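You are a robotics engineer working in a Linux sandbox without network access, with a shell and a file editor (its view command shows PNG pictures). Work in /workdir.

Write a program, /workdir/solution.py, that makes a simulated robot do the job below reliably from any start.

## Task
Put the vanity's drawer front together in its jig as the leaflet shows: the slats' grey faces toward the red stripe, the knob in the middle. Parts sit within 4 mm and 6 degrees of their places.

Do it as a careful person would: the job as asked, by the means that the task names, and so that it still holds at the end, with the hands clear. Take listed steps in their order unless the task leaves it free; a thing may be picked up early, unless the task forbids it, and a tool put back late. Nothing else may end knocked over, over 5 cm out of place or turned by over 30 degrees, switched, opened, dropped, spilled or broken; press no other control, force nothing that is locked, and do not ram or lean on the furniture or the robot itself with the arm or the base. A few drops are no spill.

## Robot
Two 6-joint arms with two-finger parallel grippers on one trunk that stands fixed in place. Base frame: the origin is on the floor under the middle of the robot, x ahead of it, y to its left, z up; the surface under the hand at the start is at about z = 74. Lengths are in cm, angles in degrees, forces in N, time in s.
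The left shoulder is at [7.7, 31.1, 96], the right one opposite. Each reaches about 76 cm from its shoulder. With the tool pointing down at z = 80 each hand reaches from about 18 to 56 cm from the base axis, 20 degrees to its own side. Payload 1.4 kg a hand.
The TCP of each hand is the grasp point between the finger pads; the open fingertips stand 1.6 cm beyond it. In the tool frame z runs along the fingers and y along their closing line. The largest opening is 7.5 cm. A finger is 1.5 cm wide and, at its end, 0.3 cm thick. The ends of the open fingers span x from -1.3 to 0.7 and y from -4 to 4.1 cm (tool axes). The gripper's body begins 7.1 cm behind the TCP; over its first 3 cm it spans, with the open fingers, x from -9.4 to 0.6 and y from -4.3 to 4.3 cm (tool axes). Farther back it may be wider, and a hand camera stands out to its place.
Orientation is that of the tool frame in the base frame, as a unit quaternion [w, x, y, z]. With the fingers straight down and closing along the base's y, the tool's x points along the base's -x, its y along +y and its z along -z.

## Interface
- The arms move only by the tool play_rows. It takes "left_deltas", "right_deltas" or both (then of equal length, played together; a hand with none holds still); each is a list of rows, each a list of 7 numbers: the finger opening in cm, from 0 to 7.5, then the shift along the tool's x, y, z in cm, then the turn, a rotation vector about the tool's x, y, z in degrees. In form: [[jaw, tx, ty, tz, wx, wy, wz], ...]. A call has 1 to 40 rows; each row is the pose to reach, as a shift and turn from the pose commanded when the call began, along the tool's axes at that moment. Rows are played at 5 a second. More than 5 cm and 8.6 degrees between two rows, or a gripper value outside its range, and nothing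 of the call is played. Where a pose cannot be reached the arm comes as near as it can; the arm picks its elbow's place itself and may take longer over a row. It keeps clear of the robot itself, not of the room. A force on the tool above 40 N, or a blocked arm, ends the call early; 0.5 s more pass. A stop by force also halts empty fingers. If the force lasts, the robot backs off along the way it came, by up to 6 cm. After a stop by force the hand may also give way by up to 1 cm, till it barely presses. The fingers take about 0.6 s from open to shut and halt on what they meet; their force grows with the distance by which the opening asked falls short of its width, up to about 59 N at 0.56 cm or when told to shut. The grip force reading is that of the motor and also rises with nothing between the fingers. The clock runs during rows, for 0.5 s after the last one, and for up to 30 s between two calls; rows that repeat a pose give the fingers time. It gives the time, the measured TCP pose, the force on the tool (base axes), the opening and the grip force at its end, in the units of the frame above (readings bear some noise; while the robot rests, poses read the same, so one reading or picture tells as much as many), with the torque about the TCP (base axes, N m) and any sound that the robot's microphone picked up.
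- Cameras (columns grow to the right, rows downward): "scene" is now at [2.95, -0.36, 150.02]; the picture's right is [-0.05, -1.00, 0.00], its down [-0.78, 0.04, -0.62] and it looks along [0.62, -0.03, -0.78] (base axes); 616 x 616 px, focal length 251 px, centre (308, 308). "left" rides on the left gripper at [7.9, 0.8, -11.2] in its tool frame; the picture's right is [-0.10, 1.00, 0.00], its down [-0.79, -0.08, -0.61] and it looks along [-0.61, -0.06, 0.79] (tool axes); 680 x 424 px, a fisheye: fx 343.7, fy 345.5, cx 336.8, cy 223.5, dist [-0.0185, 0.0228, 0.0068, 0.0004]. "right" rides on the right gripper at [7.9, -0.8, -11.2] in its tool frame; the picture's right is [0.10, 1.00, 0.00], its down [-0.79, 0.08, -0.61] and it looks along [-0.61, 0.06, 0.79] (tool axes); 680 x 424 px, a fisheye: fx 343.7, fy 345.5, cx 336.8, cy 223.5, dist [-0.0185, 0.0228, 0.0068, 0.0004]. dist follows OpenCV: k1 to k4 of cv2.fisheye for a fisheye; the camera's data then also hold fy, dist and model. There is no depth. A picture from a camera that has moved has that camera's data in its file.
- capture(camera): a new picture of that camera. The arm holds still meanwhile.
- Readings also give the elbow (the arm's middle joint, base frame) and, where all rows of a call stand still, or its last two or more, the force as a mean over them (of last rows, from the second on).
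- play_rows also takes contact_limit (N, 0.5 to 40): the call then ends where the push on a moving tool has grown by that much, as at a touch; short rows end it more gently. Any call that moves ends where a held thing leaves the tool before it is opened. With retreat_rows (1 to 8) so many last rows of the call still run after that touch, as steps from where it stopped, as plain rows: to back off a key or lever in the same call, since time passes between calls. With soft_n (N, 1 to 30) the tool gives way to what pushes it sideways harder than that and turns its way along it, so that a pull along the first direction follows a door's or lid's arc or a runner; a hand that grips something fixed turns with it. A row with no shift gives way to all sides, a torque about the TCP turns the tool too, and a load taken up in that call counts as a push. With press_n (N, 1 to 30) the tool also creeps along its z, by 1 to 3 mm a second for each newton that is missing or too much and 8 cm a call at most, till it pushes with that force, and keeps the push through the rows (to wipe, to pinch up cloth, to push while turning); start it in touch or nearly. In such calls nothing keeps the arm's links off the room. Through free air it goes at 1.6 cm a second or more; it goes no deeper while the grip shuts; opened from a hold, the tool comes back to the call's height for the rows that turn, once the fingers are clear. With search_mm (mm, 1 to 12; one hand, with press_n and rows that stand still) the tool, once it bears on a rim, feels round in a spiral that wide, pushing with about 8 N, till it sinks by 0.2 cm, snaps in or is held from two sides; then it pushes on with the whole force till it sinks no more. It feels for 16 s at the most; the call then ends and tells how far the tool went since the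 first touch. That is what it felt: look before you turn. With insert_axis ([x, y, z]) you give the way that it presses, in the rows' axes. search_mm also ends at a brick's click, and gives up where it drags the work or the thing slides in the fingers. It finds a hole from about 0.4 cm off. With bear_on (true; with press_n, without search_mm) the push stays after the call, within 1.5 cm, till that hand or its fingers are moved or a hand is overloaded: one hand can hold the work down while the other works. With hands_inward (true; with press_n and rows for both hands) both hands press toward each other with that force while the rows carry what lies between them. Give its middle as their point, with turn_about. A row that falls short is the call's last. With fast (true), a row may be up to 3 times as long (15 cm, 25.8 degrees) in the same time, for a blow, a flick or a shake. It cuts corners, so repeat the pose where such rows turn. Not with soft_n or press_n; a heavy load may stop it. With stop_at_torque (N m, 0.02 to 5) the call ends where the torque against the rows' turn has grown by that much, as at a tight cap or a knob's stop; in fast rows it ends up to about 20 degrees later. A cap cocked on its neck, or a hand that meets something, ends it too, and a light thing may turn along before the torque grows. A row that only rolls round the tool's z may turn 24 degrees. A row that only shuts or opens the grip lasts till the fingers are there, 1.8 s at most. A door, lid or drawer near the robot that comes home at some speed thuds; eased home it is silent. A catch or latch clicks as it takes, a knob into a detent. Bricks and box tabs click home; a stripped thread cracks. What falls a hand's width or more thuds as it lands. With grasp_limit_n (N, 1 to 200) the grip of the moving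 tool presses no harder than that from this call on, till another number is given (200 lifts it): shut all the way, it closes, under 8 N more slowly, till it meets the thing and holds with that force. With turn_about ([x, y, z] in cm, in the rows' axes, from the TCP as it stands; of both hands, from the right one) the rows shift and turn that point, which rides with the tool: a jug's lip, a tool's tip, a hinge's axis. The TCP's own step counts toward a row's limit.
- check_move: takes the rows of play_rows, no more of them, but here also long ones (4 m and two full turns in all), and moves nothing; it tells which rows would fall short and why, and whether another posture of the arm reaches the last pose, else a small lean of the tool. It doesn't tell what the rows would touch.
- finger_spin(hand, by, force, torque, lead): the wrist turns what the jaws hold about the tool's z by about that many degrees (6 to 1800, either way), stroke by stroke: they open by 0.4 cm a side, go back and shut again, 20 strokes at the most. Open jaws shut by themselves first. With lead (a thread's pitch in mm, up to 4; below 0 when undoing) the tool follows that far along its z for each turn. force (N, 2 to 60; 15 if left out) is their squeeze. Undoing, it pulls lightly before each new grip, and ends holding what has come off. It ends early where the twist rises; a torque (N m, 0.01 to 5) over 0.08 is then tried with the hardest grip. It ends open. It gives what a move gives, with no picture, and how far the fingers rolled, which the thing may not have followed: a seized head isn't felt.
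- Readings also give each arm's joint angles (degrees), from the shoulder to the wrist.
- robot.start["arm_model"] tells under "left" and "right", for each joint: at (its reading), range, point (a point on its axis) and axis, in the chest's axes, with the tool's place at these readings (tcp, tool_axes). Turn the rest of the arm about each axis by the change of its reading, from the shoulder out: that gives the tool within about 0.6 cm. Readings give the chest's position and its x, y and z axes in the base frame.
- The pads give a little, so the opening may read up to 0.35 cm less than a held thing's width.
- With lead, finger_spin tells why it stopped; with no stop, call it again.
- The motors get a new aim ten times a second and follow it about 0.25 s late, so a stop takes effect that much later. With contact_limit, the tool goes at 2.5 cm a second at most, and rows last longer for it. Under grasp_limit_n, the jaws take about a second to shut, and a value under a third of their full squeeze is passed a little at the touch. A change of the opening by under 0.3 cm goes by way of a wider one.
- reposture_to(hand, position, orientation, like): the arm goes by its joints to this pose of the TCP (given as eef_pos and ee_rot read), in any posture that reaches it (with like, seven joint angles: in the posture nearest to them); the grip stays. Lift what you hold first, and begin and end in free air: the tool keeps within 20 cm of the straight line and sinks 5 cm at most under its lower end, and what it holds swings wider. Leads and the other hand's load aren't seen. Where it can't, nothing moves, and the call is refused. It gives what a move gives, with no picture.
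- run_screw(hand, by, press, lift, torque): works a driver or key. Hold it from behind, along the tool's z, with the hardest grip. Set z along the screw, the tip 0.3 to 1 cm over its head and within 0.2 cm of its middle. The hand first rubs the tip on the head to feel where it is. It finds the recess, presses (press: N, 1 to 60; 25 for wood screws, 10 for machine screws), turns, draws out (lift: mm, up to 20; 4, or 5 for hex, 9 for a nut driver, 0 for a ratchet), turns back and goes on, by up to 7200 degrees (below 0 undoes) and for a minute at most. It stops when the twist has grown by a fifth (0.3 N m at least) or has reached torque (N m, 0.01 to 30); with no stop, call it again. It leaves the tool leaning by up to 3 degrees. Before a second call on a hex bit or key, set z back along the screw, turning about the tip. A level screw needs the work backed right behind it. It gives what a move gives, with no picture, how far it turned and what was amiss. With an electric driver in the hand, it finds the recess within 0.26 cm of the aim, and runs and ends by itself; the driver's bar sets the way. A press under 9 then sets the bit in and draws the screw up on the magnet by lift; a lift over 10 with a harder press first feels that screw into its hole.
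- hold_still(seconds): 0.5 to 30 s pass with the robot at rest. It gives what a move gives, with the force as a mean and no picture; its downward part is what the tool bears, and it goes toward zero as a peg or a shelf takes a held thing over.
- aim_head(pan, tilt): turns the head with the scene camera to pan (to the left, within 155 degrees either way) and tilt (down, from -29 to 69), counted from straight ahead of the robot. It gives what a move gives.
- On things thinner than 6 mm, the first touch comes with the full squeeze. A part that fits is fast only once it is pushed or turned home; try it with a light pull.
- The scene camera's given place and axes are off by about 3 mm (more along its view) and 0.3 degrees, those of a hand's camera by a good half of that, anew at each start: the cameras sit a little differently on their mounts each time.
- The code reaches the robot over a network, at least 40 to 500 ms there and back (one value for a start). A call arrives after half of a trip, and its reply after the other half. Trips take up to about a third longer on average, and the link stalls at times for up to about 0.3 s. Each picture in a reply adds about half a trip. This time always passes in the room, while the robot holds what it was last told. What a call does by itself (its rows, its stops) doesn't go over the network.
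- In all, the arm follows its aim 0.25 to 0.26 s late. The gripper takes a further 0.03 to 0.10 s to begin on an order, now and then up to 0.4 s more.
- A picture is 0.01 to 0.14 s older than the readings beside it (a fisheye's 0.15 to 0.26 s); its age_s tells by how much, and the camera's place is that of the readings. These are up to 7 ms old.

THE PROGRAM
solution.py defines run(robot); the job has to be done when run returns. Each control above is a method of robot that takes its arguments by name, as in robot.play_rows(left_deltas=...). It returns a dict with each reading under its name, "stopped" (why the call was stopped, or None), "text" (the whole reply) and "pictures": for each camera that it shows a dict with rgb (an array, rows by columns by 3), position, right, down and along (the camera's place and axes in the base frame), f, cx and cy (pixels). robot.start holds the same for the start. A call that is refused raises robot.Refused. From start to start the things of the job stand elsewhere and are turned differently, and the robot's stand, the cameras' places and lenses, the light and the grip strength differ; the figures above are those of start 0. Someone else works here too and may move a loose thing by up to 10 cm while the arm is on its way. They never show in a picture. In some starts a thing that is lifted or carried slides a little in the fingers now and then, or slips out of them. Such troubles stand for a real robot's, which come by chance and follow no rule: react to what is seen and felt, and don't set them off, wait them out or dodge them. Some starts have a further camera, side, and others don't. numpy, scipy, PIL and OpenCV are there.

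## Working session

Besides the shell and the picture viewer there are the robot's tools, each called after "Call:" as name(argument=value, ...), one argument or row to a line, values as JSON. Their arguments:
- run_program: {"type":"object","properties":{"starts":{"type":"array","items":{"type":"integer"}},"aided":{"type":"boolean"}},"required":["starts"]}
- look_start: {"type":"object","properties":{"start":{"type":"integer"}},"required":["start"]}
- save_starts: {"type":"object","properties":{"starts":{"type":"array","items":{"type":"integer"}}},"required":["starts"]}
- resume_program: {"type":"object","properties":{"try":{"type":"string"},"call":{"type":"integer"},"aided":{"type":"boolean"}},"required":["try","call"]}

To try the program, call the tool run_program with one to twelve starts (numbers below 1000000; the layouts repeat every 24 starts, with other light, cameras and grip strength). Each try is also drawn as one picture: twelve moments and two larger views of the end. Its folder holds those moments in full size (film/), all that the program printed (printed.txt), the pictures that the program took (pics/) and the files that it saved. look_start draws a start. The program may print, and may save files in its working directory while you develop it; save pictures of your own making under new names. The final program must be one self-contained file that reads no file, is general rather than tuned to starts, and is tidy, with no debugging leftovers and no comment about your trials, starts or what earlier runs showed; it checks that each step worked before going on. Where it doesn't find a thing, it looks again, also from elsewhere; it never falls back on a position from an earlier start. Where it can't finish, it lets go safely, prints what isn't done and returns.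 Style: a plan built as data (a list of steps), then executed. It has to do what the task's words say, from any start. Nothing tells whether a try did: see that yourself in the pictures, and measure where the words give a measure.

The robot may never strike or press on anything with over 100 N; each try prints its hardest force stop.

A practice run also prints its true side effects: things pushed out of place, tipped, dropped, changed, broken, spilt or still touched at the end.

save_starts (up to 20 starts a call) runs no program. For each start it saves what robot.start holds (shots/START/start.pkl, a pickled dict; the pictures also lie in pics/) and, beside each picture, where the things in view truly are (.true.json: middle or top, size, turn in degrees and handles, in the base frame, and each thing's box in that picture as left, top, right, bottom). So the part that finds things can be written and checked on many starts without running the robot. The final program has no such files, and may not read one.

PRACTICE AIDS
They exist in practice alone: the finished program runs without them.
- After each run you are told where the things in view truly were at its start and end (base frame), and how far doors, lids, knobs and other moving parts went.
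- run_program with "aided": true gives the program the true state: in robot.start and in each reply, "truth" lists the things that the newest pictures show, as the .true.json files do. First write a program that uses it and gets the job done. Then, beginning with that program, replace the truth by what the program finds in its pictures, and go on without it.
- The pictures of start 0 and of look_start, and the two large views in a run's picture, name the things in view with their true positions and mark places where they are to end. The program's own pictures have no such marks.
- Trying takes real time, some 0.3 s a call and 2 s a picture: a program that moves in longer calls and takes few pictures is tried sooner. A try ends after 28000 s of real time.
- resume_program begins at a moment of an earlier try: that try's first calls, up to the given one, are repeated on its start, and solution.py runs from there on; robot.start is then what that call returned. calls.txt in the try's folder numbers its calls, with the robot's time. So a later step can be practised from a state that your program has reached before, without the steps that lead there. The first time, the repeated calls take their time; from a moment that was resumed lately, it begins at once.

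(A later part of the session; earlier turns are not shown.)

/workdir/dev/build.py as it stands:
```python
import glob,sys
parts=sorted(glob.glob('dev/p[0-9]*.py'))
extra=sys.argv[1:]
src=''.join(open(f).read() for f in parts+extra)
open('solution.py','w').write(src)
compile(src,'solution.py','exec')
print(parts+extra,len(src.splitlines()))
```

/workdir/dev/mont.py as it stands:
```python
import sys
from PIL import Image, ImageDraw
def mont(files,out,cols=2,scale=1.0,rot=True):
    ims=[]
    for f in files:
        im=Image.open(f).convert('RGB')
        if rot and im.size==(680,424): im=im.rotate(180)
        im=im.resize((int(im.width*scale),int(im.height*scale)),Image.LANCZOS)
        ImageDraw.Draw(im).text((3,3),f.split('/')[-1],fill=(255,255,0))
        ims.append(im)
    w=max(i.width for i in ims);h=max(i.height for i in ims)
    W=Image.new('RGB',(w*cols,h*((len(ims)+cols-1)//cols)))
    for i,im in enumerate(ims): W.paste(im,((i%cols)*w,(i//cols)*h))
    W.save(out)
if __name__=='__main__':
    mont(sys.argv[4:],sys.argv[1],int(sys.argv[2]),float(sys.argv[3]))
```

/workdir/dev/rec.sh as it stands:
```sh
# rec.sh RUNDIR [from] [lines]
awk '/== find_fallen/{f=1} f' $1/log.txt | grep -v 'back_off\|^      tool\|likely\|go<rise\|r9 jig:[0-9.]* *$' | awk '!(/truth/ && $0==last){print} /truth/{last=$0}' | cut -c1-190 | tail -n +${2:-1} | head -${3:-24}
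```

Call:
run_program(
  starts=[100,102,106,108,109,110,114,115,116,117,118,119],
  aided=true,
)

```text
start 100: the program ran to its end; ended at 237 s after 68 calls; force stops 0; side effects: df rail is still touched; picture: runs/020_start100/film.png
truly, at the start (base frame, cm): drawer stile middle [41.9, 18.9, 80.1], turned -102.0 degrees; plain slat middle [43.2, 25.3, 80.1], turned -102.0 degrees; plain slat middle [45.8, 37.7, 80.1], turned -102.0 degrees; knob slat middle [43.0, 32.0, 80.0], turned -102.0 degrees; plain slat middle [52.9, -31.5, 80.1], turned -62.0 degrees; plain slat middle [59.4, -44.0, 80.1], turned -62.0 degrees; drawer stile middle [56.1, -37.8, 80.1], turned -62.0 degrees; grooved rail middle [37.1, -31.0, 76.2], turned -66.0 degrees; slotted strip middle [43.8, 28.2, 75.3], turned -102.0 degrees; slotted strip middle [57.1, -39.5, 75.3], turned -62.0 degrees
truly, at the end (base frame, cm): drawer stile middle [41.9, 18.9, 80.1], turned -102.0 degrees; plain slat middle [43.2, 25.3, 80.1], turned -102.0 degrees; plain slat middle [45.8, 37.7, 80.1], turned -102.0 degrees; knob slat middle [43.0, 32.0, 80.0], turned -102.0 degrees; plain slat middle [52.9, -31.5, 80.1], turned -62.0 degrees; drawer stile middle [56.1, -37.8, 80.1], turned -62.0 degrees; grooved rail middle [45.4, -5.0, 92.5], turned 90.0 degrees; slotted strip middle [43.8, 28.2, 75.3], turned -102.0 degrees; leaflet middle [74.2, 0.6, 87.3], turned -74.0 degrees; slotted strip middle [57.1, -39.5, 75.3], turned -62.0 degrees
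('top rail', 'right', 0.0) Try 1 with the top rail: dropped
recovered Try 2 with the top rail: dropped
recovered

start 102: the program ran to its end; ended at 441 s after 104 calls; force stops 0; side effects: df rail is still touched; picture: runs/020_start102/film.png
truly, at the start (base frame, cm): drawer stile middle [48.7, 18.0, 80.1], turned -109.0 degrees; plain slat middle [50.7, 24.2, 80.1], turned -109.0 degrees; plain slat middle [54.8, 36.2, 80.1], turned -109.0 degrees; knob slat middle [51.3, 30.9, 80.0], turned -109.0 degrees; plain slat middle [58.2, -25.5, 80.1], turned -105.0 degrees; plain slat middle [54.5, -39.0, 80.1], turned -105.0 degrees; drawer stile middle [56.4, -32.2, 80.1], turned -105.0 degrees; grooved rail middle [32.0, -26.9, 76.2], turned -91.0 degrees; slotted strip middle [55.8, -34.1, 75.3], turned -105.0 degrees; slotted strip middle [51.7, 27.0, 75.3], turned -109.0 degrees
truly, at the end (base frame, cm): drawer stile middle [48.7, 18.0, 80.1], turned -109.0 degrees; plain slat middle [50.7, 24.2, 80.1], turned -109.0 degrees; plain slat middle [54.8, 36.2, 80.1], turned -109.0 degrees; knob slat middle [51.3, 30.9, 80.0], turned -109.0 degrees; plain slat middle [58.2, -25.5, 80.1], turned -105.0 degrees; plain slat middle [54.5, -39.0, 80.1], turned -105.0 degrees; drawer stile middle [56.4, -32.2, 80.1], turned -105.0 degrees; grooved rail middle [45.3, -5.1, 92.5], turned 91.0 degrees; slotted strip middle [51.7, 27.0, 75.3], turned -109.0 degrees; leaflet middle [79.1, -9.5, 87.3], turned -83.0 degrees; slotted strip middle [55.8, -34.1, 75.3], turned -105.0 degrees
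('top rail', 'right', 0.0) Try 1 with the top rail: dropped
recovered Try 2 with the top rail: dropped
Try 3 with the top rail: the left arm was stopped: stopped in row 24 (left hand): the held thing left the tool; the commanded pose is now the measured one
recovered

start 106: the program ran to its end; ended at 410 s after 115 calls; force stops 0; side effects: none; picture: runs/020_start106/film.png
truly, at the start (base frame, cm): drawer stile middle [51.6, 14.9, 80.1], turned -97.0 degrees; plain slat middle [52.4, 21.4, 80.1], turned -97.0 degrees; plain slat middle [54.0, 34.0, 80.1], turned -97.0 degrees; knob slat middle [51.6, 28.0, 80.0], turned -97.0 degrees; plain slat middle [62.2, -15.8, 80.1], turned -114.0 degrees; plain slat middle [56.5, -28.6, 80.1], turned -114.0 degrees; drawer stile middle [59.4, -22.2, 80.1], turned -114.0 degrees; grooved rail middle [44.1, -28.4, 76.2], turned -79.0 degrees; slotted strip middle [52.8, 24.3, 75.3], turned -97.0 degrees
truly, at the end (base frame, cm): drawer stile middle [51.6, 14.9, 80.1], turned -97.0 degrees; plain slat middle [48.0, -1.7, 82.9], turned -90.0 degrees; plain slat middle [54.0, 34.0, 80.1], turned -97.0 degrees; knob slat middle [51.6, 28.0, 80.0], turned -97.0 degrees; plain slat middle [62.2, -15.8, 80.1], turned -114.0 degrees; plain slat middle [56.5, -28.6, 80.1], turned -114.0 degrees; drawer stile middle [59.4, -22.2, 80.1], turned -114.0 degrees; grooved rail middle [44.1, -28.4, 76.2], turned -79.0 degrees; slotted strip middle [52.8, 24.3, 75.3], turned -97.0 degrees; slotted strip middle [58.6, -24.1, 75.3], turned -114.0 degrees
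('slat', 'left', 3.27) Try 1 with the slat: dropped
recovered Try 2 with the slat: dropped
recovered

start 108: the program ran to its end; ended at 834 s after 185 calls; force stops 0; side effects: none; picture: runs/020_start108/film.png
truly, at the start (base frame, cm): drawer stile middle [51.9, 16.4, 80.1], turned -119.0 degrees; plain slat middle [55.0, 22.2, 80.1], turned -119.0 degrees; plain slat middle [61.1, 33.3, 80.1], turned -119.0 degrees; knob slat middle [56.8, 28.6, 80.0], turned -119.0 degrees; plain slat middle [55.1, -28.4, 80.1], turned -78.0 degrees; plain slat middle [58.1, -42.1, 80.1], turned -78.0 degrees; drawer stile middle [56.6, -35.3, 80.1], turned -78.0 degrees; grooved rail middle [36.0, -33.1, 76.2], turned -107.0 degrees; slotted strip middle [57.0, -37.2, 75.3], turned -78.0 degrees; slotted strip middle [56.5, 24.8, 75.3], turned -119.0 degrees
truly, at the end (base frame, cm): drawer stile middle [51.9, 16.4, 80.1], turned -119.0 degrees; plain slat middle [55.1, 21.7, 80.1], turned -119.0 degrees; plain slat middle [61.1, 33.3, 80.1], turned -119.0 degrees; knob slat middle [55.1, 25.3, 78.3], turned -119.0 degrees; plain slat middle [55.1, -28.4, 80.1], turned -78.0 degrees; plain slat middle [58.1, -42.1, 80.1], turned -78.0 degrees; drawer stile middle [56.6, -35.3, 80.1], turned -78.0 degrees; grooved rail middle [36.0, -33.1, 76.2], turned -107.0 degrees; slotted strip middle [57.0, -37.2, 75.3], turned -78.0 degrees; slotted strip middle [56.5, 24.8, 75.3], turned -119.0 degrees
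('knob slat', 'left', 0.0) Try 1 with the knob slat: dropped
Try 2 with the knob slat: no knob slat was found, in the strips or on the table
Try 3 with the knob slat: no knob slat was found, in the strips or on the table
Try 4 with the knob slat: no knob slat was found, in the strips or on the table
Try 5 with the knob slat: no knob slat was found, in the strips or on the table
Try 6 with the knob slat: no knob slat was found, in the strips or on the table
Try 7 with the knob slat: no knob slat was found, in the strips or on the table
Try 8 with the knob slat: no knob slat was found, in the strips or on the table
Try 9 with the knob slat: no knob slat was found, in the strips or on the table
Try 10 with the knob slat: no knob slat was found, in the strips or on the table
Stopped: the knob slat is not in its place after 10 tries. Not done: knob slat

start 109: the program ran to its end; ended at 684 s after 142 calls; force stops 0; side effects: none; picture: runs/020_start109/film.png
truly, at the start (base frame, cm): drawer stile middle [49.9, 21.0, 80.1], turned -109.0 degrees; plain slat middle [52.0, 27.1, 80.1], turned -109.0 degrees; plain slat middle [56.2, 39.1, 80.1], turned -109.0 degrees; knob slat middle [52.7, 33.8, 80.0], turned -109.0 degrees; plain slat middle [63.0, -21.2, 80.1], turned -109.0 degrees; plain slat middle [58.3, -34.4, 80.1], turned -109.0 degrees; drawer stile middle [60.6, -27.8, 80.1], turned -109.0 degrees; grooved rail middle [40.8, -39.3, 76.2], turned -123.0 degrees; slotted strip middle [53.0, 29.9, 75.3], turned -109.0 degrees; slotted strip middle [60.0, -29.7, 75.3], turned -109.0 degrees
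truly, at the end (base frame, cm): drawer stile middle [49.9, 21.0, 80.1], turned -109.0 degrees; plain slat middle [52.3, 27.0, 80.1], turned -109.0 degrees; plain slat middle [56.2, 39.1, 80.1], turned -109.0 degrees; knob slat middle [29.7, 0.7, 75.5], turned -135.0 degrees; plain slat middle [63.0, -21.2, 80.1], turned -109.0 degrees; plain slat middle [58.3, -34.4, 80.1], turned -109.0 degrees; drawer stile middle [60.6, -27.8, 80.1], turned -109.0 degrees; grooved rail middle [40.8, -39.3, 76.2], turned -123.0 degrees; slotted strip middle [53.0, 29.9, 75.3], turned -109.0 degrees; slotted strip middle [60.0, -29.7, 75.3], turned -109.0 degrees
('knob slat', 'left', 0.0) Try 1 with the knob slat: dropped
recovered Try 2 with the knob slat: dropped
Try 3 with the knob slat: the knob slat is no longer where it was seen
Try 4 with the knob slat: the knob slat is no longer where it was seen
Try 5 with the knob slat: the knob slat is no longer where it was seen
Try 6 with the knob slat: the knob slat is no longer where it was seen
Try 7 with the knob slat: the knob slat is no longer where it was seen
Try 8 with the knob slat: the knob slat is no longer where it was seen
Try 9 with the knob slat: the knob slat is no longer where it was seen
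Try 10 with the knob slat: the knob slat is no longer where it was seen
Stopped: the knob slat is not in its place after 10 tries. Not done: knob slat

start 110: the program ran to its end; ended at 375 s after 115 calls; force stops 0; side effects: none; picture: runs/020_start110/film.png
truly, at the start (base frame, cm): drawer stile middle [50.2, 19.1, 80.1], turned -93.0 degrees; plain slat middle [50.6, 25.6, 80.1], turned -93.0 degrees; plain slat middle [51.3, 38.3, 80.1], turned -93.0 degrees; knob slat middle [49.3, 32.2, 80.0], turned -93.0 degrees; plain slat middle [62.5, -30.1, 80.1], turned -124.0 degrees; plain slat middle [54.7, -41.7, 80.1], turned -124.0 degrees; drawer stile middle [58.6, -35.9, 80.1], turned -124.0 degrees; grooved rail middle [35.4, -24.8, 76.2], turned -80.0 degrees; slotted strip middle [50.7, 28.6, 75.3], turned -93.0 degrees; slotted strip middle [57.5, -37.6, 75.3], turned -124.0 degrees
truly, at the end (base frame, cm): drawer stile middle [50.2, 19.1, 80.1], turned -93.0 degrees; plain slat middle [50.6, 25.6, 80.1], turned -93.0 degrees; plain slat middle [51.3, 38.3, 80.1], turned -93.0 degrees; knob slat middle [49.3, 32.2, 80.0], turned -93.0 degrees; plain slat middle [48.0, -11.5, 82.9], turned 90.0 degrees; plain slat middle [54.7, -41.7, 80.1], turned -124.0 degrees; drawer stile middle [58.6, -35.9, 80.1], turned -124.0 degrees; grooved rail middle [35.4, -24.8, 76.2], turned -80.0 degrees; slotted strip middle [50.7, 28.6, 75.3], turned -93.0 degrees; slotted strip middle [57.5, -37.6, 75.3], turned -124.0 degrees
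('slat', 'right', -6.5) Try 1 with the slat: dropped
recovered Try 2 with the slat: dropped
recovered

start 114: the program ran to its end; ended at 435 s after 116 calls; force stops 0; side effects: df rail is still touched; picture: runs/020_start114/film.png
truly, at the start (base frame, cm): drawer stile middle [61.1, 15.8, 80.1], turned -68.0 degrees; plain slat middle [58.6, 21.9, 80.1], turned -68.0 degrees; plain slat middle [53.9, 33.6, 80.1], turned -68.0 degrees; knob slat middle [54.7, 27.3, 80.0], turned -68.0 degrees; plain slat middle [52.1, -28.1, 80.1], turned -87.0 degrees; plain slat middle [52.7, -42.1, 80.1], turned -87.0 degrees; drawer stile middle [52.4, -35.1, 80.1], turned -87.0 degrees; grooved rail middle [41.6, -36.7, 76.2], turned -73.0 degrees; slotted strip middle [52.5, -37.1, 75.3], turned -87.0 degrees; slotted strip middle [57.5, 24.6, 75.3], turned -68.0 degrees
truly, at the end (base frame, cm): drawer stile middle [61.1, 15.8, 80.1], turned -68.0 degrees; plain slat middle [58.6, 21.9, 80.1], turned -68.0 degrees; plain slat middle [53.9, 33.6, 80.1], turned -68.0 degrees; knob slat middle [54.7, 27.3, 80.0], turned -68.0 degrees; plain slat middle [52.1, -28.1, 80.1], turned -87.0 degrees; plain slat middle [52.8, -42.1, 80.1], turned -87.0 degrees; drawer stile middle [52.2, -35.1, 80.1], turned -87.0 degrees; grooved rail middle [45.3, -6.2, 92.7], turned -90.0 degrees; leaflet middle [77.9, 2.9, 87.3], turned -91.0 degrees; slotted strip middle [57.5, 24.6, 75.3], turned -68.0 degrees; slotted strip middle [52.6, -37.1, 75.3], turned -87.0 degrees
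('top rail', 'right', 0.0) Try 1 with the top rail: dropped
recovered Try 2 with the top rail: dropped
recovered

start 115: the program ran to its end; ended at 541 s after 102 calls; force stops 0; side effects: none; picture: runs/020_start115/film.png
truly, at the start (base frame, cm): drawer stile middle [50.6, 16.3, 80.1], turned -67.0 degrees; plain slat middle [48.0, 22.3, 80.1], turned -67.0 degrees; plain slat middle [43.1, 34.0, 80.1], turned -67.0 degrees; knob slat middle [44.0, 27.7, 80.0], turned -67.0 degrees; plain slat middle [60.6, -21.6, 80.1], turned -102.0 degrees; plain slat middle [57.8, -35.3, 80.1], turned -102.0 degrees; drawer stile middle [59.2, -28.4, 80.1], turned -102.0 degrees; grooved rail middle [40.1, -30.1, 76.2], turned -79.0 degrees; slotted strip middle [46.9, 25.1, 75.3], turned -67.0 degrees; slotted strip middle [58.8, -30.4, 75.3], turned -102.0 degrees
truly, at the end (base frame, cm): drawer stile middle [50.6, 16.3, 80.1], turned -67.0 degrees; plain slat middle [48.0, 22.3, 80.1], turned -67.0 degrees; plain slat middle [43.1, 34.0, 80.1], turned -67.0 degrees; knob slat middle [44.0, 27.7, 80.0], turned -67.0 degrees; plain slat middle [60.6, -21.6, 80.1], turned -102.0 degrees; plain slat middle [57.8, -35.3, 80.1], turned -102.0 degrees; drawer stile middle [59.2, -28.4, 80.1], turned -102.0 degrees; grooved rail middle [17.0, -13.1, 75.0], turned -91.0 degrees; slotted strip middle [46.9, 25.1, 75.3], turned -67.0 degrees; slotted strip middle [58.8, -30.4, 75.3], turned -102.0 degrees
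('top rail', 'right', 0.0) Try 1 with the top rail: dropped
Try 2 with the top rail: no hand can get at the top rail
recovered Try 3 with the top rail: dropped
Try 4 with the top rail: no hand can get at the top rail
Try 5 with the top rail: no hand can get at the top rail
Try 6 with the top rail: no hand can get at the top rail
Try 7 with the top rail: no hand can get at the top rail
Try 8 with the top rail: no hand can get at the top rail
Try 9 with the top rail: no hand can get at the top rail
Try 10 with the top rail: no hand can get at the top rail
Stopped: the top rail is not in its place after 10 tries. Not done: top rail

start 116: the program ran to its end; ended at 323 s after 94 calls; force stops 0; side effects: df rail is still touched; picture: runs/020_start116/film.png
truly, at the start (base frame, cm): drawer stile middle [42.2, 19.5, 80.1], turned -105.0 degrees; plain slat middle [43.8, 25.8, 80.1], turned -105.0 degrees; plain slat middle [47.0, 38.1, 80.1], turned -105.0 degrees; knob slat middle [43.9, 32.5, 80.0], turned -105.0 degrees; plain slat middle [55.7, -25.4, 80.1], turned -90.0 degrees; plain slat middle [55.6, -39.4, 80.1], turned -90.0 degrees; drawer stile middle [55.7, -32.4, 80.1], turned -90.0 degrees; grooved rail middle [37.1, -35.5, 76.2], turned -64.0 degrees; slotted strip middle [44.6, 28.7, 75.3], turned -105.0 degrees; slotted strip middle [55.7, -34.4, 75.3], turned -90.0 degrees
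truly, at the end (base frame, cm): drawer stile middle [42.2, 19.5, 80.1], turned -105.0 degrees; plain slat middle [43.8, 25.8, 80.1], turned -105.0 degrees; plain slat middle [47.0, 38.1, 80.1], turned -105.0 degrees; knob slat middle [43.9, 32.5, 80.0], turned -105.0 degrees; plain slat middle [55.7, -25.4, 80.1], turned -90.0 degrees; plain slat middle [55.6, -39.4, 80.1], turned -90.0 degrees; drawer stile middle [55.7, -32.4, 80.1], turned -90.0 degrees; grooved rail middle [45.3, -5.2, 92.2], turned 90.0 degrees; slotted strip middle [44.6, 28.7, 75.3], turned -105.0 degrees; leaflet middle [79.1, 0.1, 87.3], turned -86.0 degrees; slotted strip middle [55.7, -34.4, 75.3], turned -90.0 degrees
('top rail', 'right', 0.0) Try 1 with the top rail: dropped
recovered Try 2 with the top rail: dropped
recovered

start 117: the program ran to its end; ended at 418 s after 87 calls; force stops 0; side effects: none; picture: runs/020_start117/film.png
truly, at the start (base frame, cm): drawer stile middle [45.7, 19.4, 80.1], turned -68.0 degrees; plain slat middle [43.3, 25.4, 80.1], turned -68.0 degrees; plain slat middle [38.5, 37.2, 80.1], turned -68.0 degrees; knob slat middle [39.4, 30.8, 80.0], turned -68.0 degrees; plain slat middle [59.1, -23.1, 80.1], turned -95.0 degrees; plain slat middle [57.7, -37.0, 80.1], turned -95.0 degrees; drawer stile middle [58.4, -30.0, 80.1], turned -95.0 degrees; grooved rail middle [38.5, -28.5, 76.2], turned -82.0 degrees; slotted strip middle [42.2, 28.2, 75.3], turned -68.0 degrees; leaflet middle [70.2, 5.7, 87.3], turned -111.0 degrees; slotted strip middle [58.2, -32.0, 75.3], turned -95.0 degrees
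truly, at the end (base frame, cm): drawer stile middle [46.0, 19.5, 80.1], turned -68.0 degrees; plain slat middle [39.5, 19.1, 74.4], turned 19.0 degrees; plain slat middle [38.5, 37.2, 80.1], turned -68.0 degrees; knob slat middle [39.3, 30.8, 80.0], turned -68.0 degrees; plain slat middle [59.1, -23.1, 80.1], turned -95.0 degrees; plain slat middle [57.7, -37.0, 80.1], turned -95.0 degrees; drawer stile middle [58.4, -30.0, 80.1], turned -95.0 degrees; grooved rail middle [38.5, -28.5, 76.2], turned -82.0 degrees; slotted strip middle [42.1, 28.2, 75.3], turned -68.0 degrees; slotted strip middle [58.2, -32.0, 75.3], turned -95.0 degrees
('slat', 'left', 6.5) Try 1 with the slat: dropped
Try 2 with the slat: no hand can get at the slat
Try 3 with the slat: no hand can get at the slat
Try 4 with the slat: no hand can get at the slat
Try 5 with the slat: no hand can get at the slat
Try 6 with the slat: no hand can get at the slat
Try 7 with the slat: no hand can get at the slat
Try 8 with the slat: no hand can get at the slat
Try 9 with the slat: no hand can get at the slat
Try 10 with the slat: no hand can get at the slat
Stopped: the slat is not in its place after 10 tries. Not done: slat

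start 118: the program ran to its end; ended at 608 s after 196 calls; force stops 0; side effects: none; picture: runs/020_start118/film.png
truly, at the start (base frame, cm): drawer stile middle [55.1, 14.1, 80.1], turned -82.0 degrees; plain slat middle [54.2, 20.5, 80.1], turned -82.0 degrees; plain slat middle [52.4, 33.1, 80.1], turned -82.0 degrees; knob slat middle [51.7, 26.7, 80.0], turned -82.0 degrees; plain slat middle [57.8, -23.9, 80.1], turned -102.0 degrees; plain slat middle [54.9, -37.6, 80.1], turned -102.0 degrees; drawer stile middle [56.3, -30.7, 80.1], turned -102.0 degrees; grooved rail middle [34.3, -27.4, 76.2], turned -94.0 degrees; slotted strip middle [55.9, -32.7, 75.3], turned -102.0 degrees; slotted strip middle [53.8, 23.5, 75.3], turned -82.0 degrees
truly, at the end (base frame, cm): drawer stile middle [55.1, 14.1, 80.1], turned -82.0 degrees; plain slat middle [54.2, 20.5, 80.1], turned -82.0 degrees; plain slat middle [52.4, 33.1, 80.1], turned -82.0 degrees; knob slat middle [45.5, 21.7, 75.5], turned -115.0 degrees; plain slat middle [57.8, -23.9, 80.1], turned -102.0 degrees; plain slat middle [54.9, -37.6, 80.1], turned -102.0 degrees; drawer stile middle [56.3, -30.7, 80.1], turned -102.0 degrees; grooved rail middle [34.3, -27.4, 76.2], turned -94.0 degrees; slotted strip middle [55.9, -32.7, 75.3], turned -102.0 degrees; slotted strip middle [53.8, 23.5, 75.3], turned -82.0 degrees
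('knob slat', 'left', 0.0) Try 1 with the knob slat: dropped
Try 2 with the knob slat: the knob slat is no longer where it was seen
Try 3 with the knob slat: the knob slat is no longer where it was seen
Try 4 with the knob slat: the knob slat is no longer where it was seen
Try 5 with the knob slat: the fingers closed to 0.02 cm, not on the knob slat
Try 6 with the knob slat: the fingers closed to 0.0 cm, not on the knob slat
Try 7 with the knob slat: the fingers closed to 0.0 cm, not on the knob slat
Try 8 with the knob slat: the fingers closed to 0.02 cm, not on the knob slat
Try 9 with the knob slat: the fingers closed to 0.0 cm, not on the knob slat
Try 10 with the knob slat: the fingers closed to 0.01 cm, not on the knob slat
Stopped: the knob slat is not in its place after 10 tries. Not done: knob slat

start 119: the program ran to its end; ended at 615 s after 134 calls; force stops 0; side effects: none; picture: runs/020_start119/film.png
truly, at the start (base frame, cm): drawer stile middle [53.0, 12.9, 80.1], turned -66.0 degrees; plain slat middle [50.3, 18.8, 80.1], turned -66.0 degrees; plain slat middle [45.0, 30.3, 80.1], turned -66.0 degrees; knob slat middle [46.2, 24.0, 80.0], turned -66.0 degrees; plain slat middle [59.9, -14.4, 80.1], turned -82.0 degrees; plain slat middle [61.9, -28.3, 80.1], turned -82.0 degrees; drawer stile middle [60.9, -21.4, 80.1], turned -82.0 degrees; grooved rail middle [44.7, -38.7, 76.2], turned -61.0 degrees; slotted strip middle [61.1, -23.3, 75.3], turned -82.0 degrees; slotted strip middle [49.1, 21.5, 75.3], turned -66.0 degrees
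truly, at the end (base frame, cm): drawer stile middle [53.0, 12.9, 80.1], turned -65.0 degrees; plain slat middle [50.3, 18.8, 80.1], turned -65.0 degrees; plain slat middle [45.0, 30.3, 80.1], turned -66.0 degrees; knob slat middle [37.7, -9.8, 75.5], turned -160.0 degrees; plain slat middle [59.9, -14.4, 80.1], turned -82.0 degrees; plain slat middle [61.9, -28.3, 80.1], turned -82.0 degrees; drawer stile middle [60.9, -21.4, 80.1], turned -82.0 degrees; grooved rail middle [44.7, -38.7, 76.2], turned -61.0 degrees; slotted strip middle [49.1, 21.5, 75.3], turned -65.0 degrees; slotted strip middle [61.1, -23.3, 75.3], turned -82.0 degrees
('knob slat', 'left', 0.0) Try 1 with the knob slat: dropped
recovered Try 2 with the knob slat: dropped
Try 3 with the knob slat: the knob slat is no longer where it was seen
Try 4 with the knob slat: the knob slat is no longer where it was seen
Try 5 with the knob slat: the knob slat is no longer where it was seen
Try 6 with the knob slat: the knob slat is no longer where it was seen
Try 7 with the knob slat: the knob slat is no longer where it was seen
Try 8 with the knob slat: the knob slat is no longer where it was seen
Try 9 with the knob slat: the knob slat is no longer where it was seen
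Try 10 with the knob slat: the knob slat is no longer where it was seen
Stopped: the knob slat is not in its place after 10 tries. Not done: knob slat
```

```bash
cd /workdir; python3 dev/build.py >/dev/null; for s in 118 119 109; do echo "--- $s"; grep -n "TROUBLE in take" runs/020_start$s/log.txt | head -4 | cut -d: -f1 | sed -n '1p;4p' | while read n; do sed -n "$((n-13)),${n}p" runs/020_start$s/log.txt | grep -v "^      tool\|go<rise\|likely" | cut -c1-170; echo; done; done
```

```text
--- 118
      knob slat [-0.12 -0.02 -0.04 -0.08  0.98 -0.2 ]  in jig [-13.87   4.69  22.81  37.07 -80.81  13.43]
 right go<hand_over n26 t148.0 at [ 29.26  -5.48 103.33] err [ 0.01 -0.03 -0.08] F[-0.5, -0.2, -0.1] w5.4 
== has_swung [] 235s
   truth knsla [34.5, -0.8, 98.4] y32 t90
  fit#30 best [ -4  -4 -13  -9 -16 -17 -14  -4  -8  -9 -12 -15 -10] knob slat:0.29
      knob slat [ 0.3  -0.17 -0.1   0.06 -2.63 -0.95]  in jig [-13.67   4.51  23.18  38.41 -83.99  11.87]
   hold right [   0.1     0.      4.35   -0.   -110.     -0.  ] 3.2 2.2 rough tool z [ 0.14  0.4  -0.91]
== take [] 245s
   truth knsla [34.5, -0.8, 98.4] y32 t90
  fit#31 r24 jig:0.95 knob slat:0.30
      knob slat [ 0.32 -0.16 -0.14 -0.07 -2.58 -0.89]  in jig [-13.64   4.53  23.19  38.26 -83.97  11.83]
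      covered knob slat 0.0
!! TROUBLE in take the knob slat is no longer where it was seen

   hold right [ -2.45   0.     0.    70.33   0.   165.69] 3.0 2.2 proper tool z [ 0.15  0.93 -0.35]
== take [] 561s
   truth knsla [41.1, 5.4, 98.1] y-53 t91
  fit#49 r24 jig:0.97 knob slat:0.74
      knob slat [-0.22  0.01 -0.07 -0.33  1.56 -1.28]  in jig [ -8.07   9.51  24.95 -95.39  -4.93  44.98]
 right go<take n18 t306.0 at [ 37.76   3.48 100.01] err [-0.02  0.01 -0.03] F[0.5, -0.8, -0.6] w5.18 
   truth knsla [41.1, 5.4, 98.2] y-53 t91
  fit#50 r9 jig:0.98 knob slat:0.69
      knob slat [-0.13 -0.05 -0.14  0.2  -4.5  -0.43]  in jig [ -8.07   9.35  25.07 -93.37  -8.35  48.38]
 right go<take n15 t310.1 at [ 37.81   3.13 100.15] err [-0.08 -0.01  0.01] F[-1.4, -0.6, -1.1] w5.18 
 right grip<take n3 t311.4 at [ 37.86   3.12 100.19] err [-0.03 -0.02  0.06] F[-0.9, 0.1, 0.6] w0.02 
!! TROUBLE in take the fingers closed to 0.02 cm, not on the knob slat

--- 119
  fit#34 best [48 48 48 48 48 48 48 52] knob slat:0.96
      knob slat [ 0.03 -0.04  0.01 -0.05 -0.11  1.1 ]  at [  36.45  -10.     75.56   19.25 -116.14 -115.86]
  fit#35 best [50 50 18 18] knob slat:0.96
      knob slat [ -0.01  -0.02  -0.   179.95   1.17  -0.02]  at [  36.46  -10.     75.55  -22.49  116.96 -117.42]
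== pick_up [('knob slat', 'left', 0.0)] 320s
   hold right [  0.    -1.19   4.6  -90.73 -90.73 -52.38] 0.8 2.2 rough tool z [-0.2   0.46 -0.86]
== take [] 369s
   truth knsla [37.7, -9.8, 75.5] y-70 t90
  fit#36 r24 jig:0.97 knob slat:0.37
      knob slat [-0.05  0.07  0.01  0.85  0.32 -0.21]  at [  36.51   -9.99   75.48  -22.26  116.23 -118.54]
      covered knob slat 0.0
!! TROUBLE in take the knob slat is no longer where it was seen

  fit#52 best [51 51 51 51 51 51 51 54] knob slat:0.97
      knob slat [  0.02   0.     0.01 179.97   2.09   0.05]  at [  36.48  -10.     75.6   -21.94  116.75 -117.19]
  fit#53 best [53 53 18 18] knob slat:0.97
      knob slat [-0.    0.    0.   -0.04 -0.   -0.89]  at [  36.48  -10.     75.6   -22.92  116.98 -117.66]
== pick_up [('knob slat', 'left', 0.0)] 706s
   hold right [  0.    -1.19   4.6  -90.73 -90.73 -52.38] 0.8 2.2 rough tool z [-0.2   0.46 -0.86]
== take [] 747s
   truth knsla [37.7, -9.8, 75.5] y-70 t90
  fit#54 r24 jig:0.97 knob slat:0.37
      knob slat [-0.03  0.08  0.03  0.62  0.26 -0.1 ]  at [  36.52  -10.02   75.51  -22.68  116.46 -118.46]
      covered knob slat 0.0
!! TROUBLE in take the knob slat is no longer where it was seen

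--- 109
      knob slat [ 0.01 -0.09  0.   -0.06 -0.02  0.88]  at [  28.66   -0.65   75.51   40.9  -100.81 -100.27]
  fit#35 best [37 37 12 12] knob slat:0.93
      knob slat [-0.   -0.02 -0.   -0.04  0.02  0.64]  at [  28.66   -0.65   75.48   40.26 -100.79  -99.87]
== pick_up [('knob slat', 'left', 0.0)] 339s
   hold right [  0.     1.8   -4.35  54.34  54.34 -77.6 ] 0.8 2.2 rough tool z [-0.26  0.23 -0.94]
== take [] 375s
   truth knsla [29.7, 0.7, 75.5] y-45 t90
  fit#36 r24 jig:0.96 knob slat:0.37
      knob slat [-0.15 -0.    0.02  0.2  -0.09  0.1 ]  at [  28.75   -0.53   75.48   40.18 -101.05  -99.71]
      covered knob slat 0.0
!! TROUBLE in take the knob slat is no longer where it was seen

      knob slat [ 0.   -0.09 -0.   -0.4   0.04  2.87]  at [  28.68   -0.64   75.51   38.83 -100.56  -99.18]
  fit#53 best [38 38 13 13] knob slat:0.92
      knob slat [ 0.   -0.    0.   -0.01  0.    0.01]  at [  28.68   -0.64   75.51   38.82 -100.55  -99.18]
== pick_up [('knob slat', 'left', 0.0)] 704s
   hold right [  0.     1.8   -4.35  54.34  54.34 -77.6 ] 0.8 2.2 rough tool z [-0.28  0.21 -0.94]
== take [] 742s
   truth knsla [29.7, 0.7, 75.5] y-45 t90
  fit#54 r24 jig:0.95 knob slat:0.37
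      knob slat [-0.12 -0.01  0.04  0.72 -0.09 -0.59]  at [  28.73   -0.53   75.49   39.64 -101.28  -99.08]
      covered knob slat 0.0
!! TROUBLE in take the knob slat is no longer where it was seen
```

```bash
cd /workdir; python3 dev/mont.py v/a.png 3 0.6 runs/020_start119/fit_03{5a,5b,6a}.jpg runs/020_start109/fit_036a.jpg runs/020_start118/fit_0{31,49,50}a.jpg $(ls runs/020_start108/fit_0{24,25,26}[ab].jpg | head -2); sed -n 1,200p runs/020_start108/log.txt | awk '/== find_fallen/{f=1} f' | grep -v "^      tool\|go<rise" | cut -c1-150 | head -24
```

```text
== find_fallen [] 99s
   truth knsla [55.1, 25.3, 78.3] y-29 t163
   truth knsla [55.1, 25.3, 78.3] y-29 t163
  fit#22 r9 
   truth knsla [55.1, 25.3, 78.3] y-29 t163
  fit#23 r9 jig:0.89
      likely [ 66.78  10.6   85.36 -85.82  52.49  19.44]
      likely [  66.31   10.2    86.42 -119.47   55.18   17.52]
      likely [ 67.47  11.12  85.27  99.98  -4.71 -39.17]
  fit#24 best [ -3 -18 -19 -16 -19 -22] knob slat:0.50
      knob slat [ 0.05  1.53 -0.71 -1.29  2.81  1.67]  at [ 65.51  10.07  84.38 -87.11  55.96  19.27]
  fit#25 best [-47 -42 -46 -46 -50 -42 -36 -39 -43 -32 -44 -29 -38 -37 -26] knob slat:0.17
      knob slat [ -4.54  -1.9    1.46 -78.55  62.86 -78.41]  at [ 67.71  11.03  78.94 179.92  -2.25  -0.08]
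  fit#26 best [-26 -26 -41 -41] knob slat:0.17
      knob slat [ -0.01   0.    -0.02 179.93  -0.04  -0.  ]  at [67.71 11.03 78.96 -0.13  0.05 -1.41]
== inspect [] 217s
   truth knsla [55.1, 25.3, 78.3] y-29 t163
  fit#27 best [58 58 58] strip:0.87
      strip [ 0.1  -0.05  0.   -0.    0.    0.3 ]  at [ 56.72  24.49  74.     0.     0.   -28.74]
  fit#28 r9 jig:0.97 strip:0.87 slat:0.83 slat:0.11 stile:0.96
      strip [-0.1  -0.08  0.    0.    0.    0.01]  at [ 56.6   24.47  74.     0.     0.   -28.74]
  fit#29 r9 jig:0.97 strip:0.87 slat:0.94 stile:0.96 slat:0.60
      strip [ 0.01  0.    0.   -0.    0.   -0.07]  at [ 56.61  24.47  74.     0.     0.   -28.81]
      slat [ 0.01  0.1   0.    0.03  0.41 -0.17]  at [ 61.29  32.97  80.1    0.13   0.4  -28.98]
```

View /workdir/v/a.png

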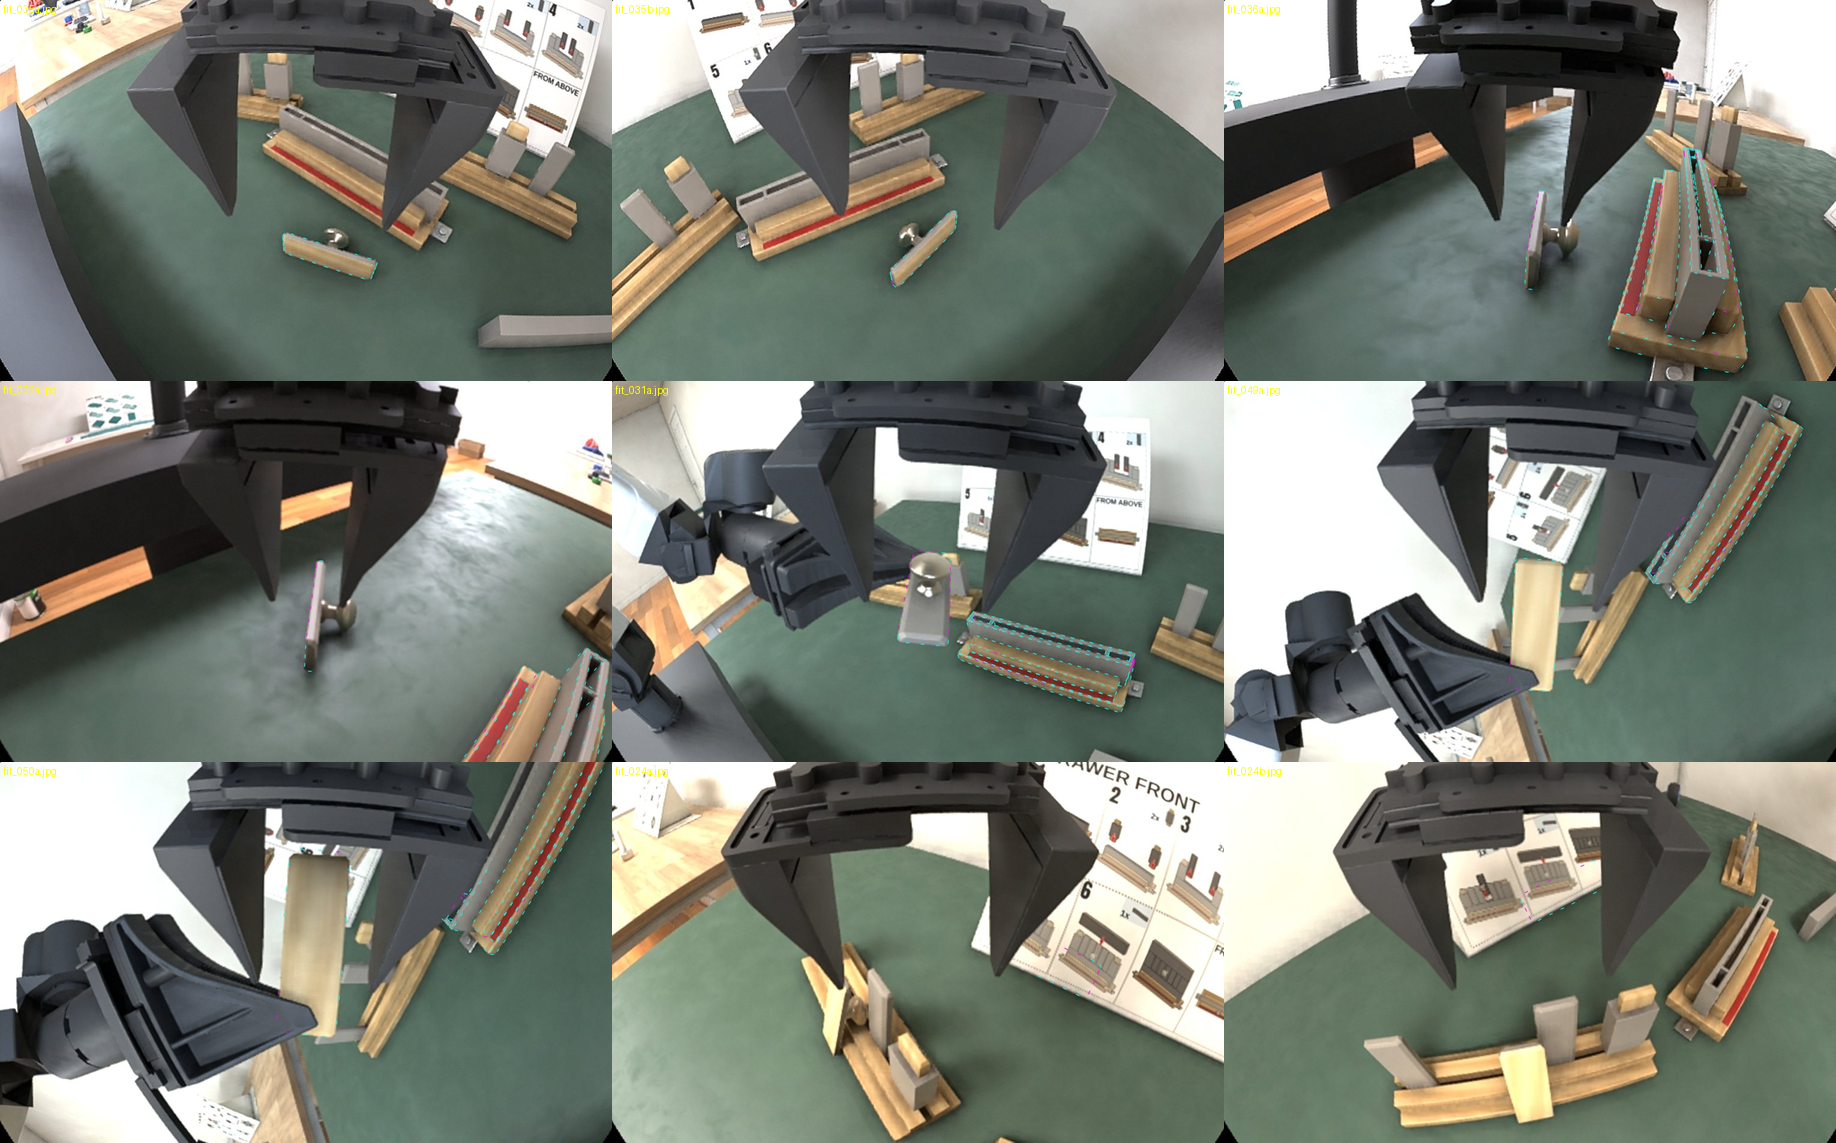

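```bash
cd /workdir; bash dev/rec.sh runs/020_start118 1 12;  bash dev/rec.sh runs/020_start117 1 10; python3 dev/mont.py v/a.png 2 0.7 runs/020_start118/fit_026[ab].jpg runs/020_start117/fit_026[ab].jpg
```

```text
== find_fallen [] 73s
   truth knsla [42.9, 21.6, 75.5] y-26 t90
  fit#24 best [ 34  34 -10  -6  -1  17] knob slat:0.94
      knob slat [-0.02 -0.26  0.1   1.91 -1.18  7.06]  at [42.03 20.47 75.53 77.84 51.61 47.2 ]
  fit#25 best [32 32 32 -6 32 -6 32 -6 -6 32 34] knob slat:0.93
      knob slat [ 0.03 -0.07  0.01 -0.03  0.07 -0.8 ]  at [42.06 20.48 75.53 79.23 50.18 49.1 ]
  fit#26 best [33 33 14 14] knob slat:0.93
      knob slat [-0.   -0.02  0.   -0.02  0.   -0.61]  at [42.06 20.48 75.51 78.89 50.55 48.64]
== pick_up [('knob slat', 'left', 0.0)] 147s
   hold left [  0.     1.8   -4.35  54.34  54.34 -77.6 ] 0.8 2.2 rough tool z [ 0.3  -0.17 -0.94]
== take [] 189s
  fit#27 r24 jig:0.96 knob slat:0.91
== find_fallen [] 75s
   truth plsla [39.5, 19.1, 74.4] y109 t90
  fit#24 best [61 61 31 31 21 29] slat:0.98
      slat [ 0.09 -0.09 -0.08  0.14 -0.57  5.34]  at [ 39.34  19.08  74.41 -79.33  66.91  89.77]
  fit#25 best [ 48  48  47  48   3  47   3   3  48 -22  61] slat:0.98
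      slat [-0.01  0.   -0.    0.01 -0.47  9.48]  at [ 39.34  19.08  74.41 -79.22  67.13  89.93]
  fit#26 best [61 61  8  8] slat:0.98
      slat [ 0.    0.    0.    0.01 -0.01  0.01]  at [ 39.34  19.08  74.41 -79.2   67.15  89.93]
== pick_up [('slat', 'left', 6.5)] 223s
!! TROUBLE in pick_up no hand can get at the slat
```

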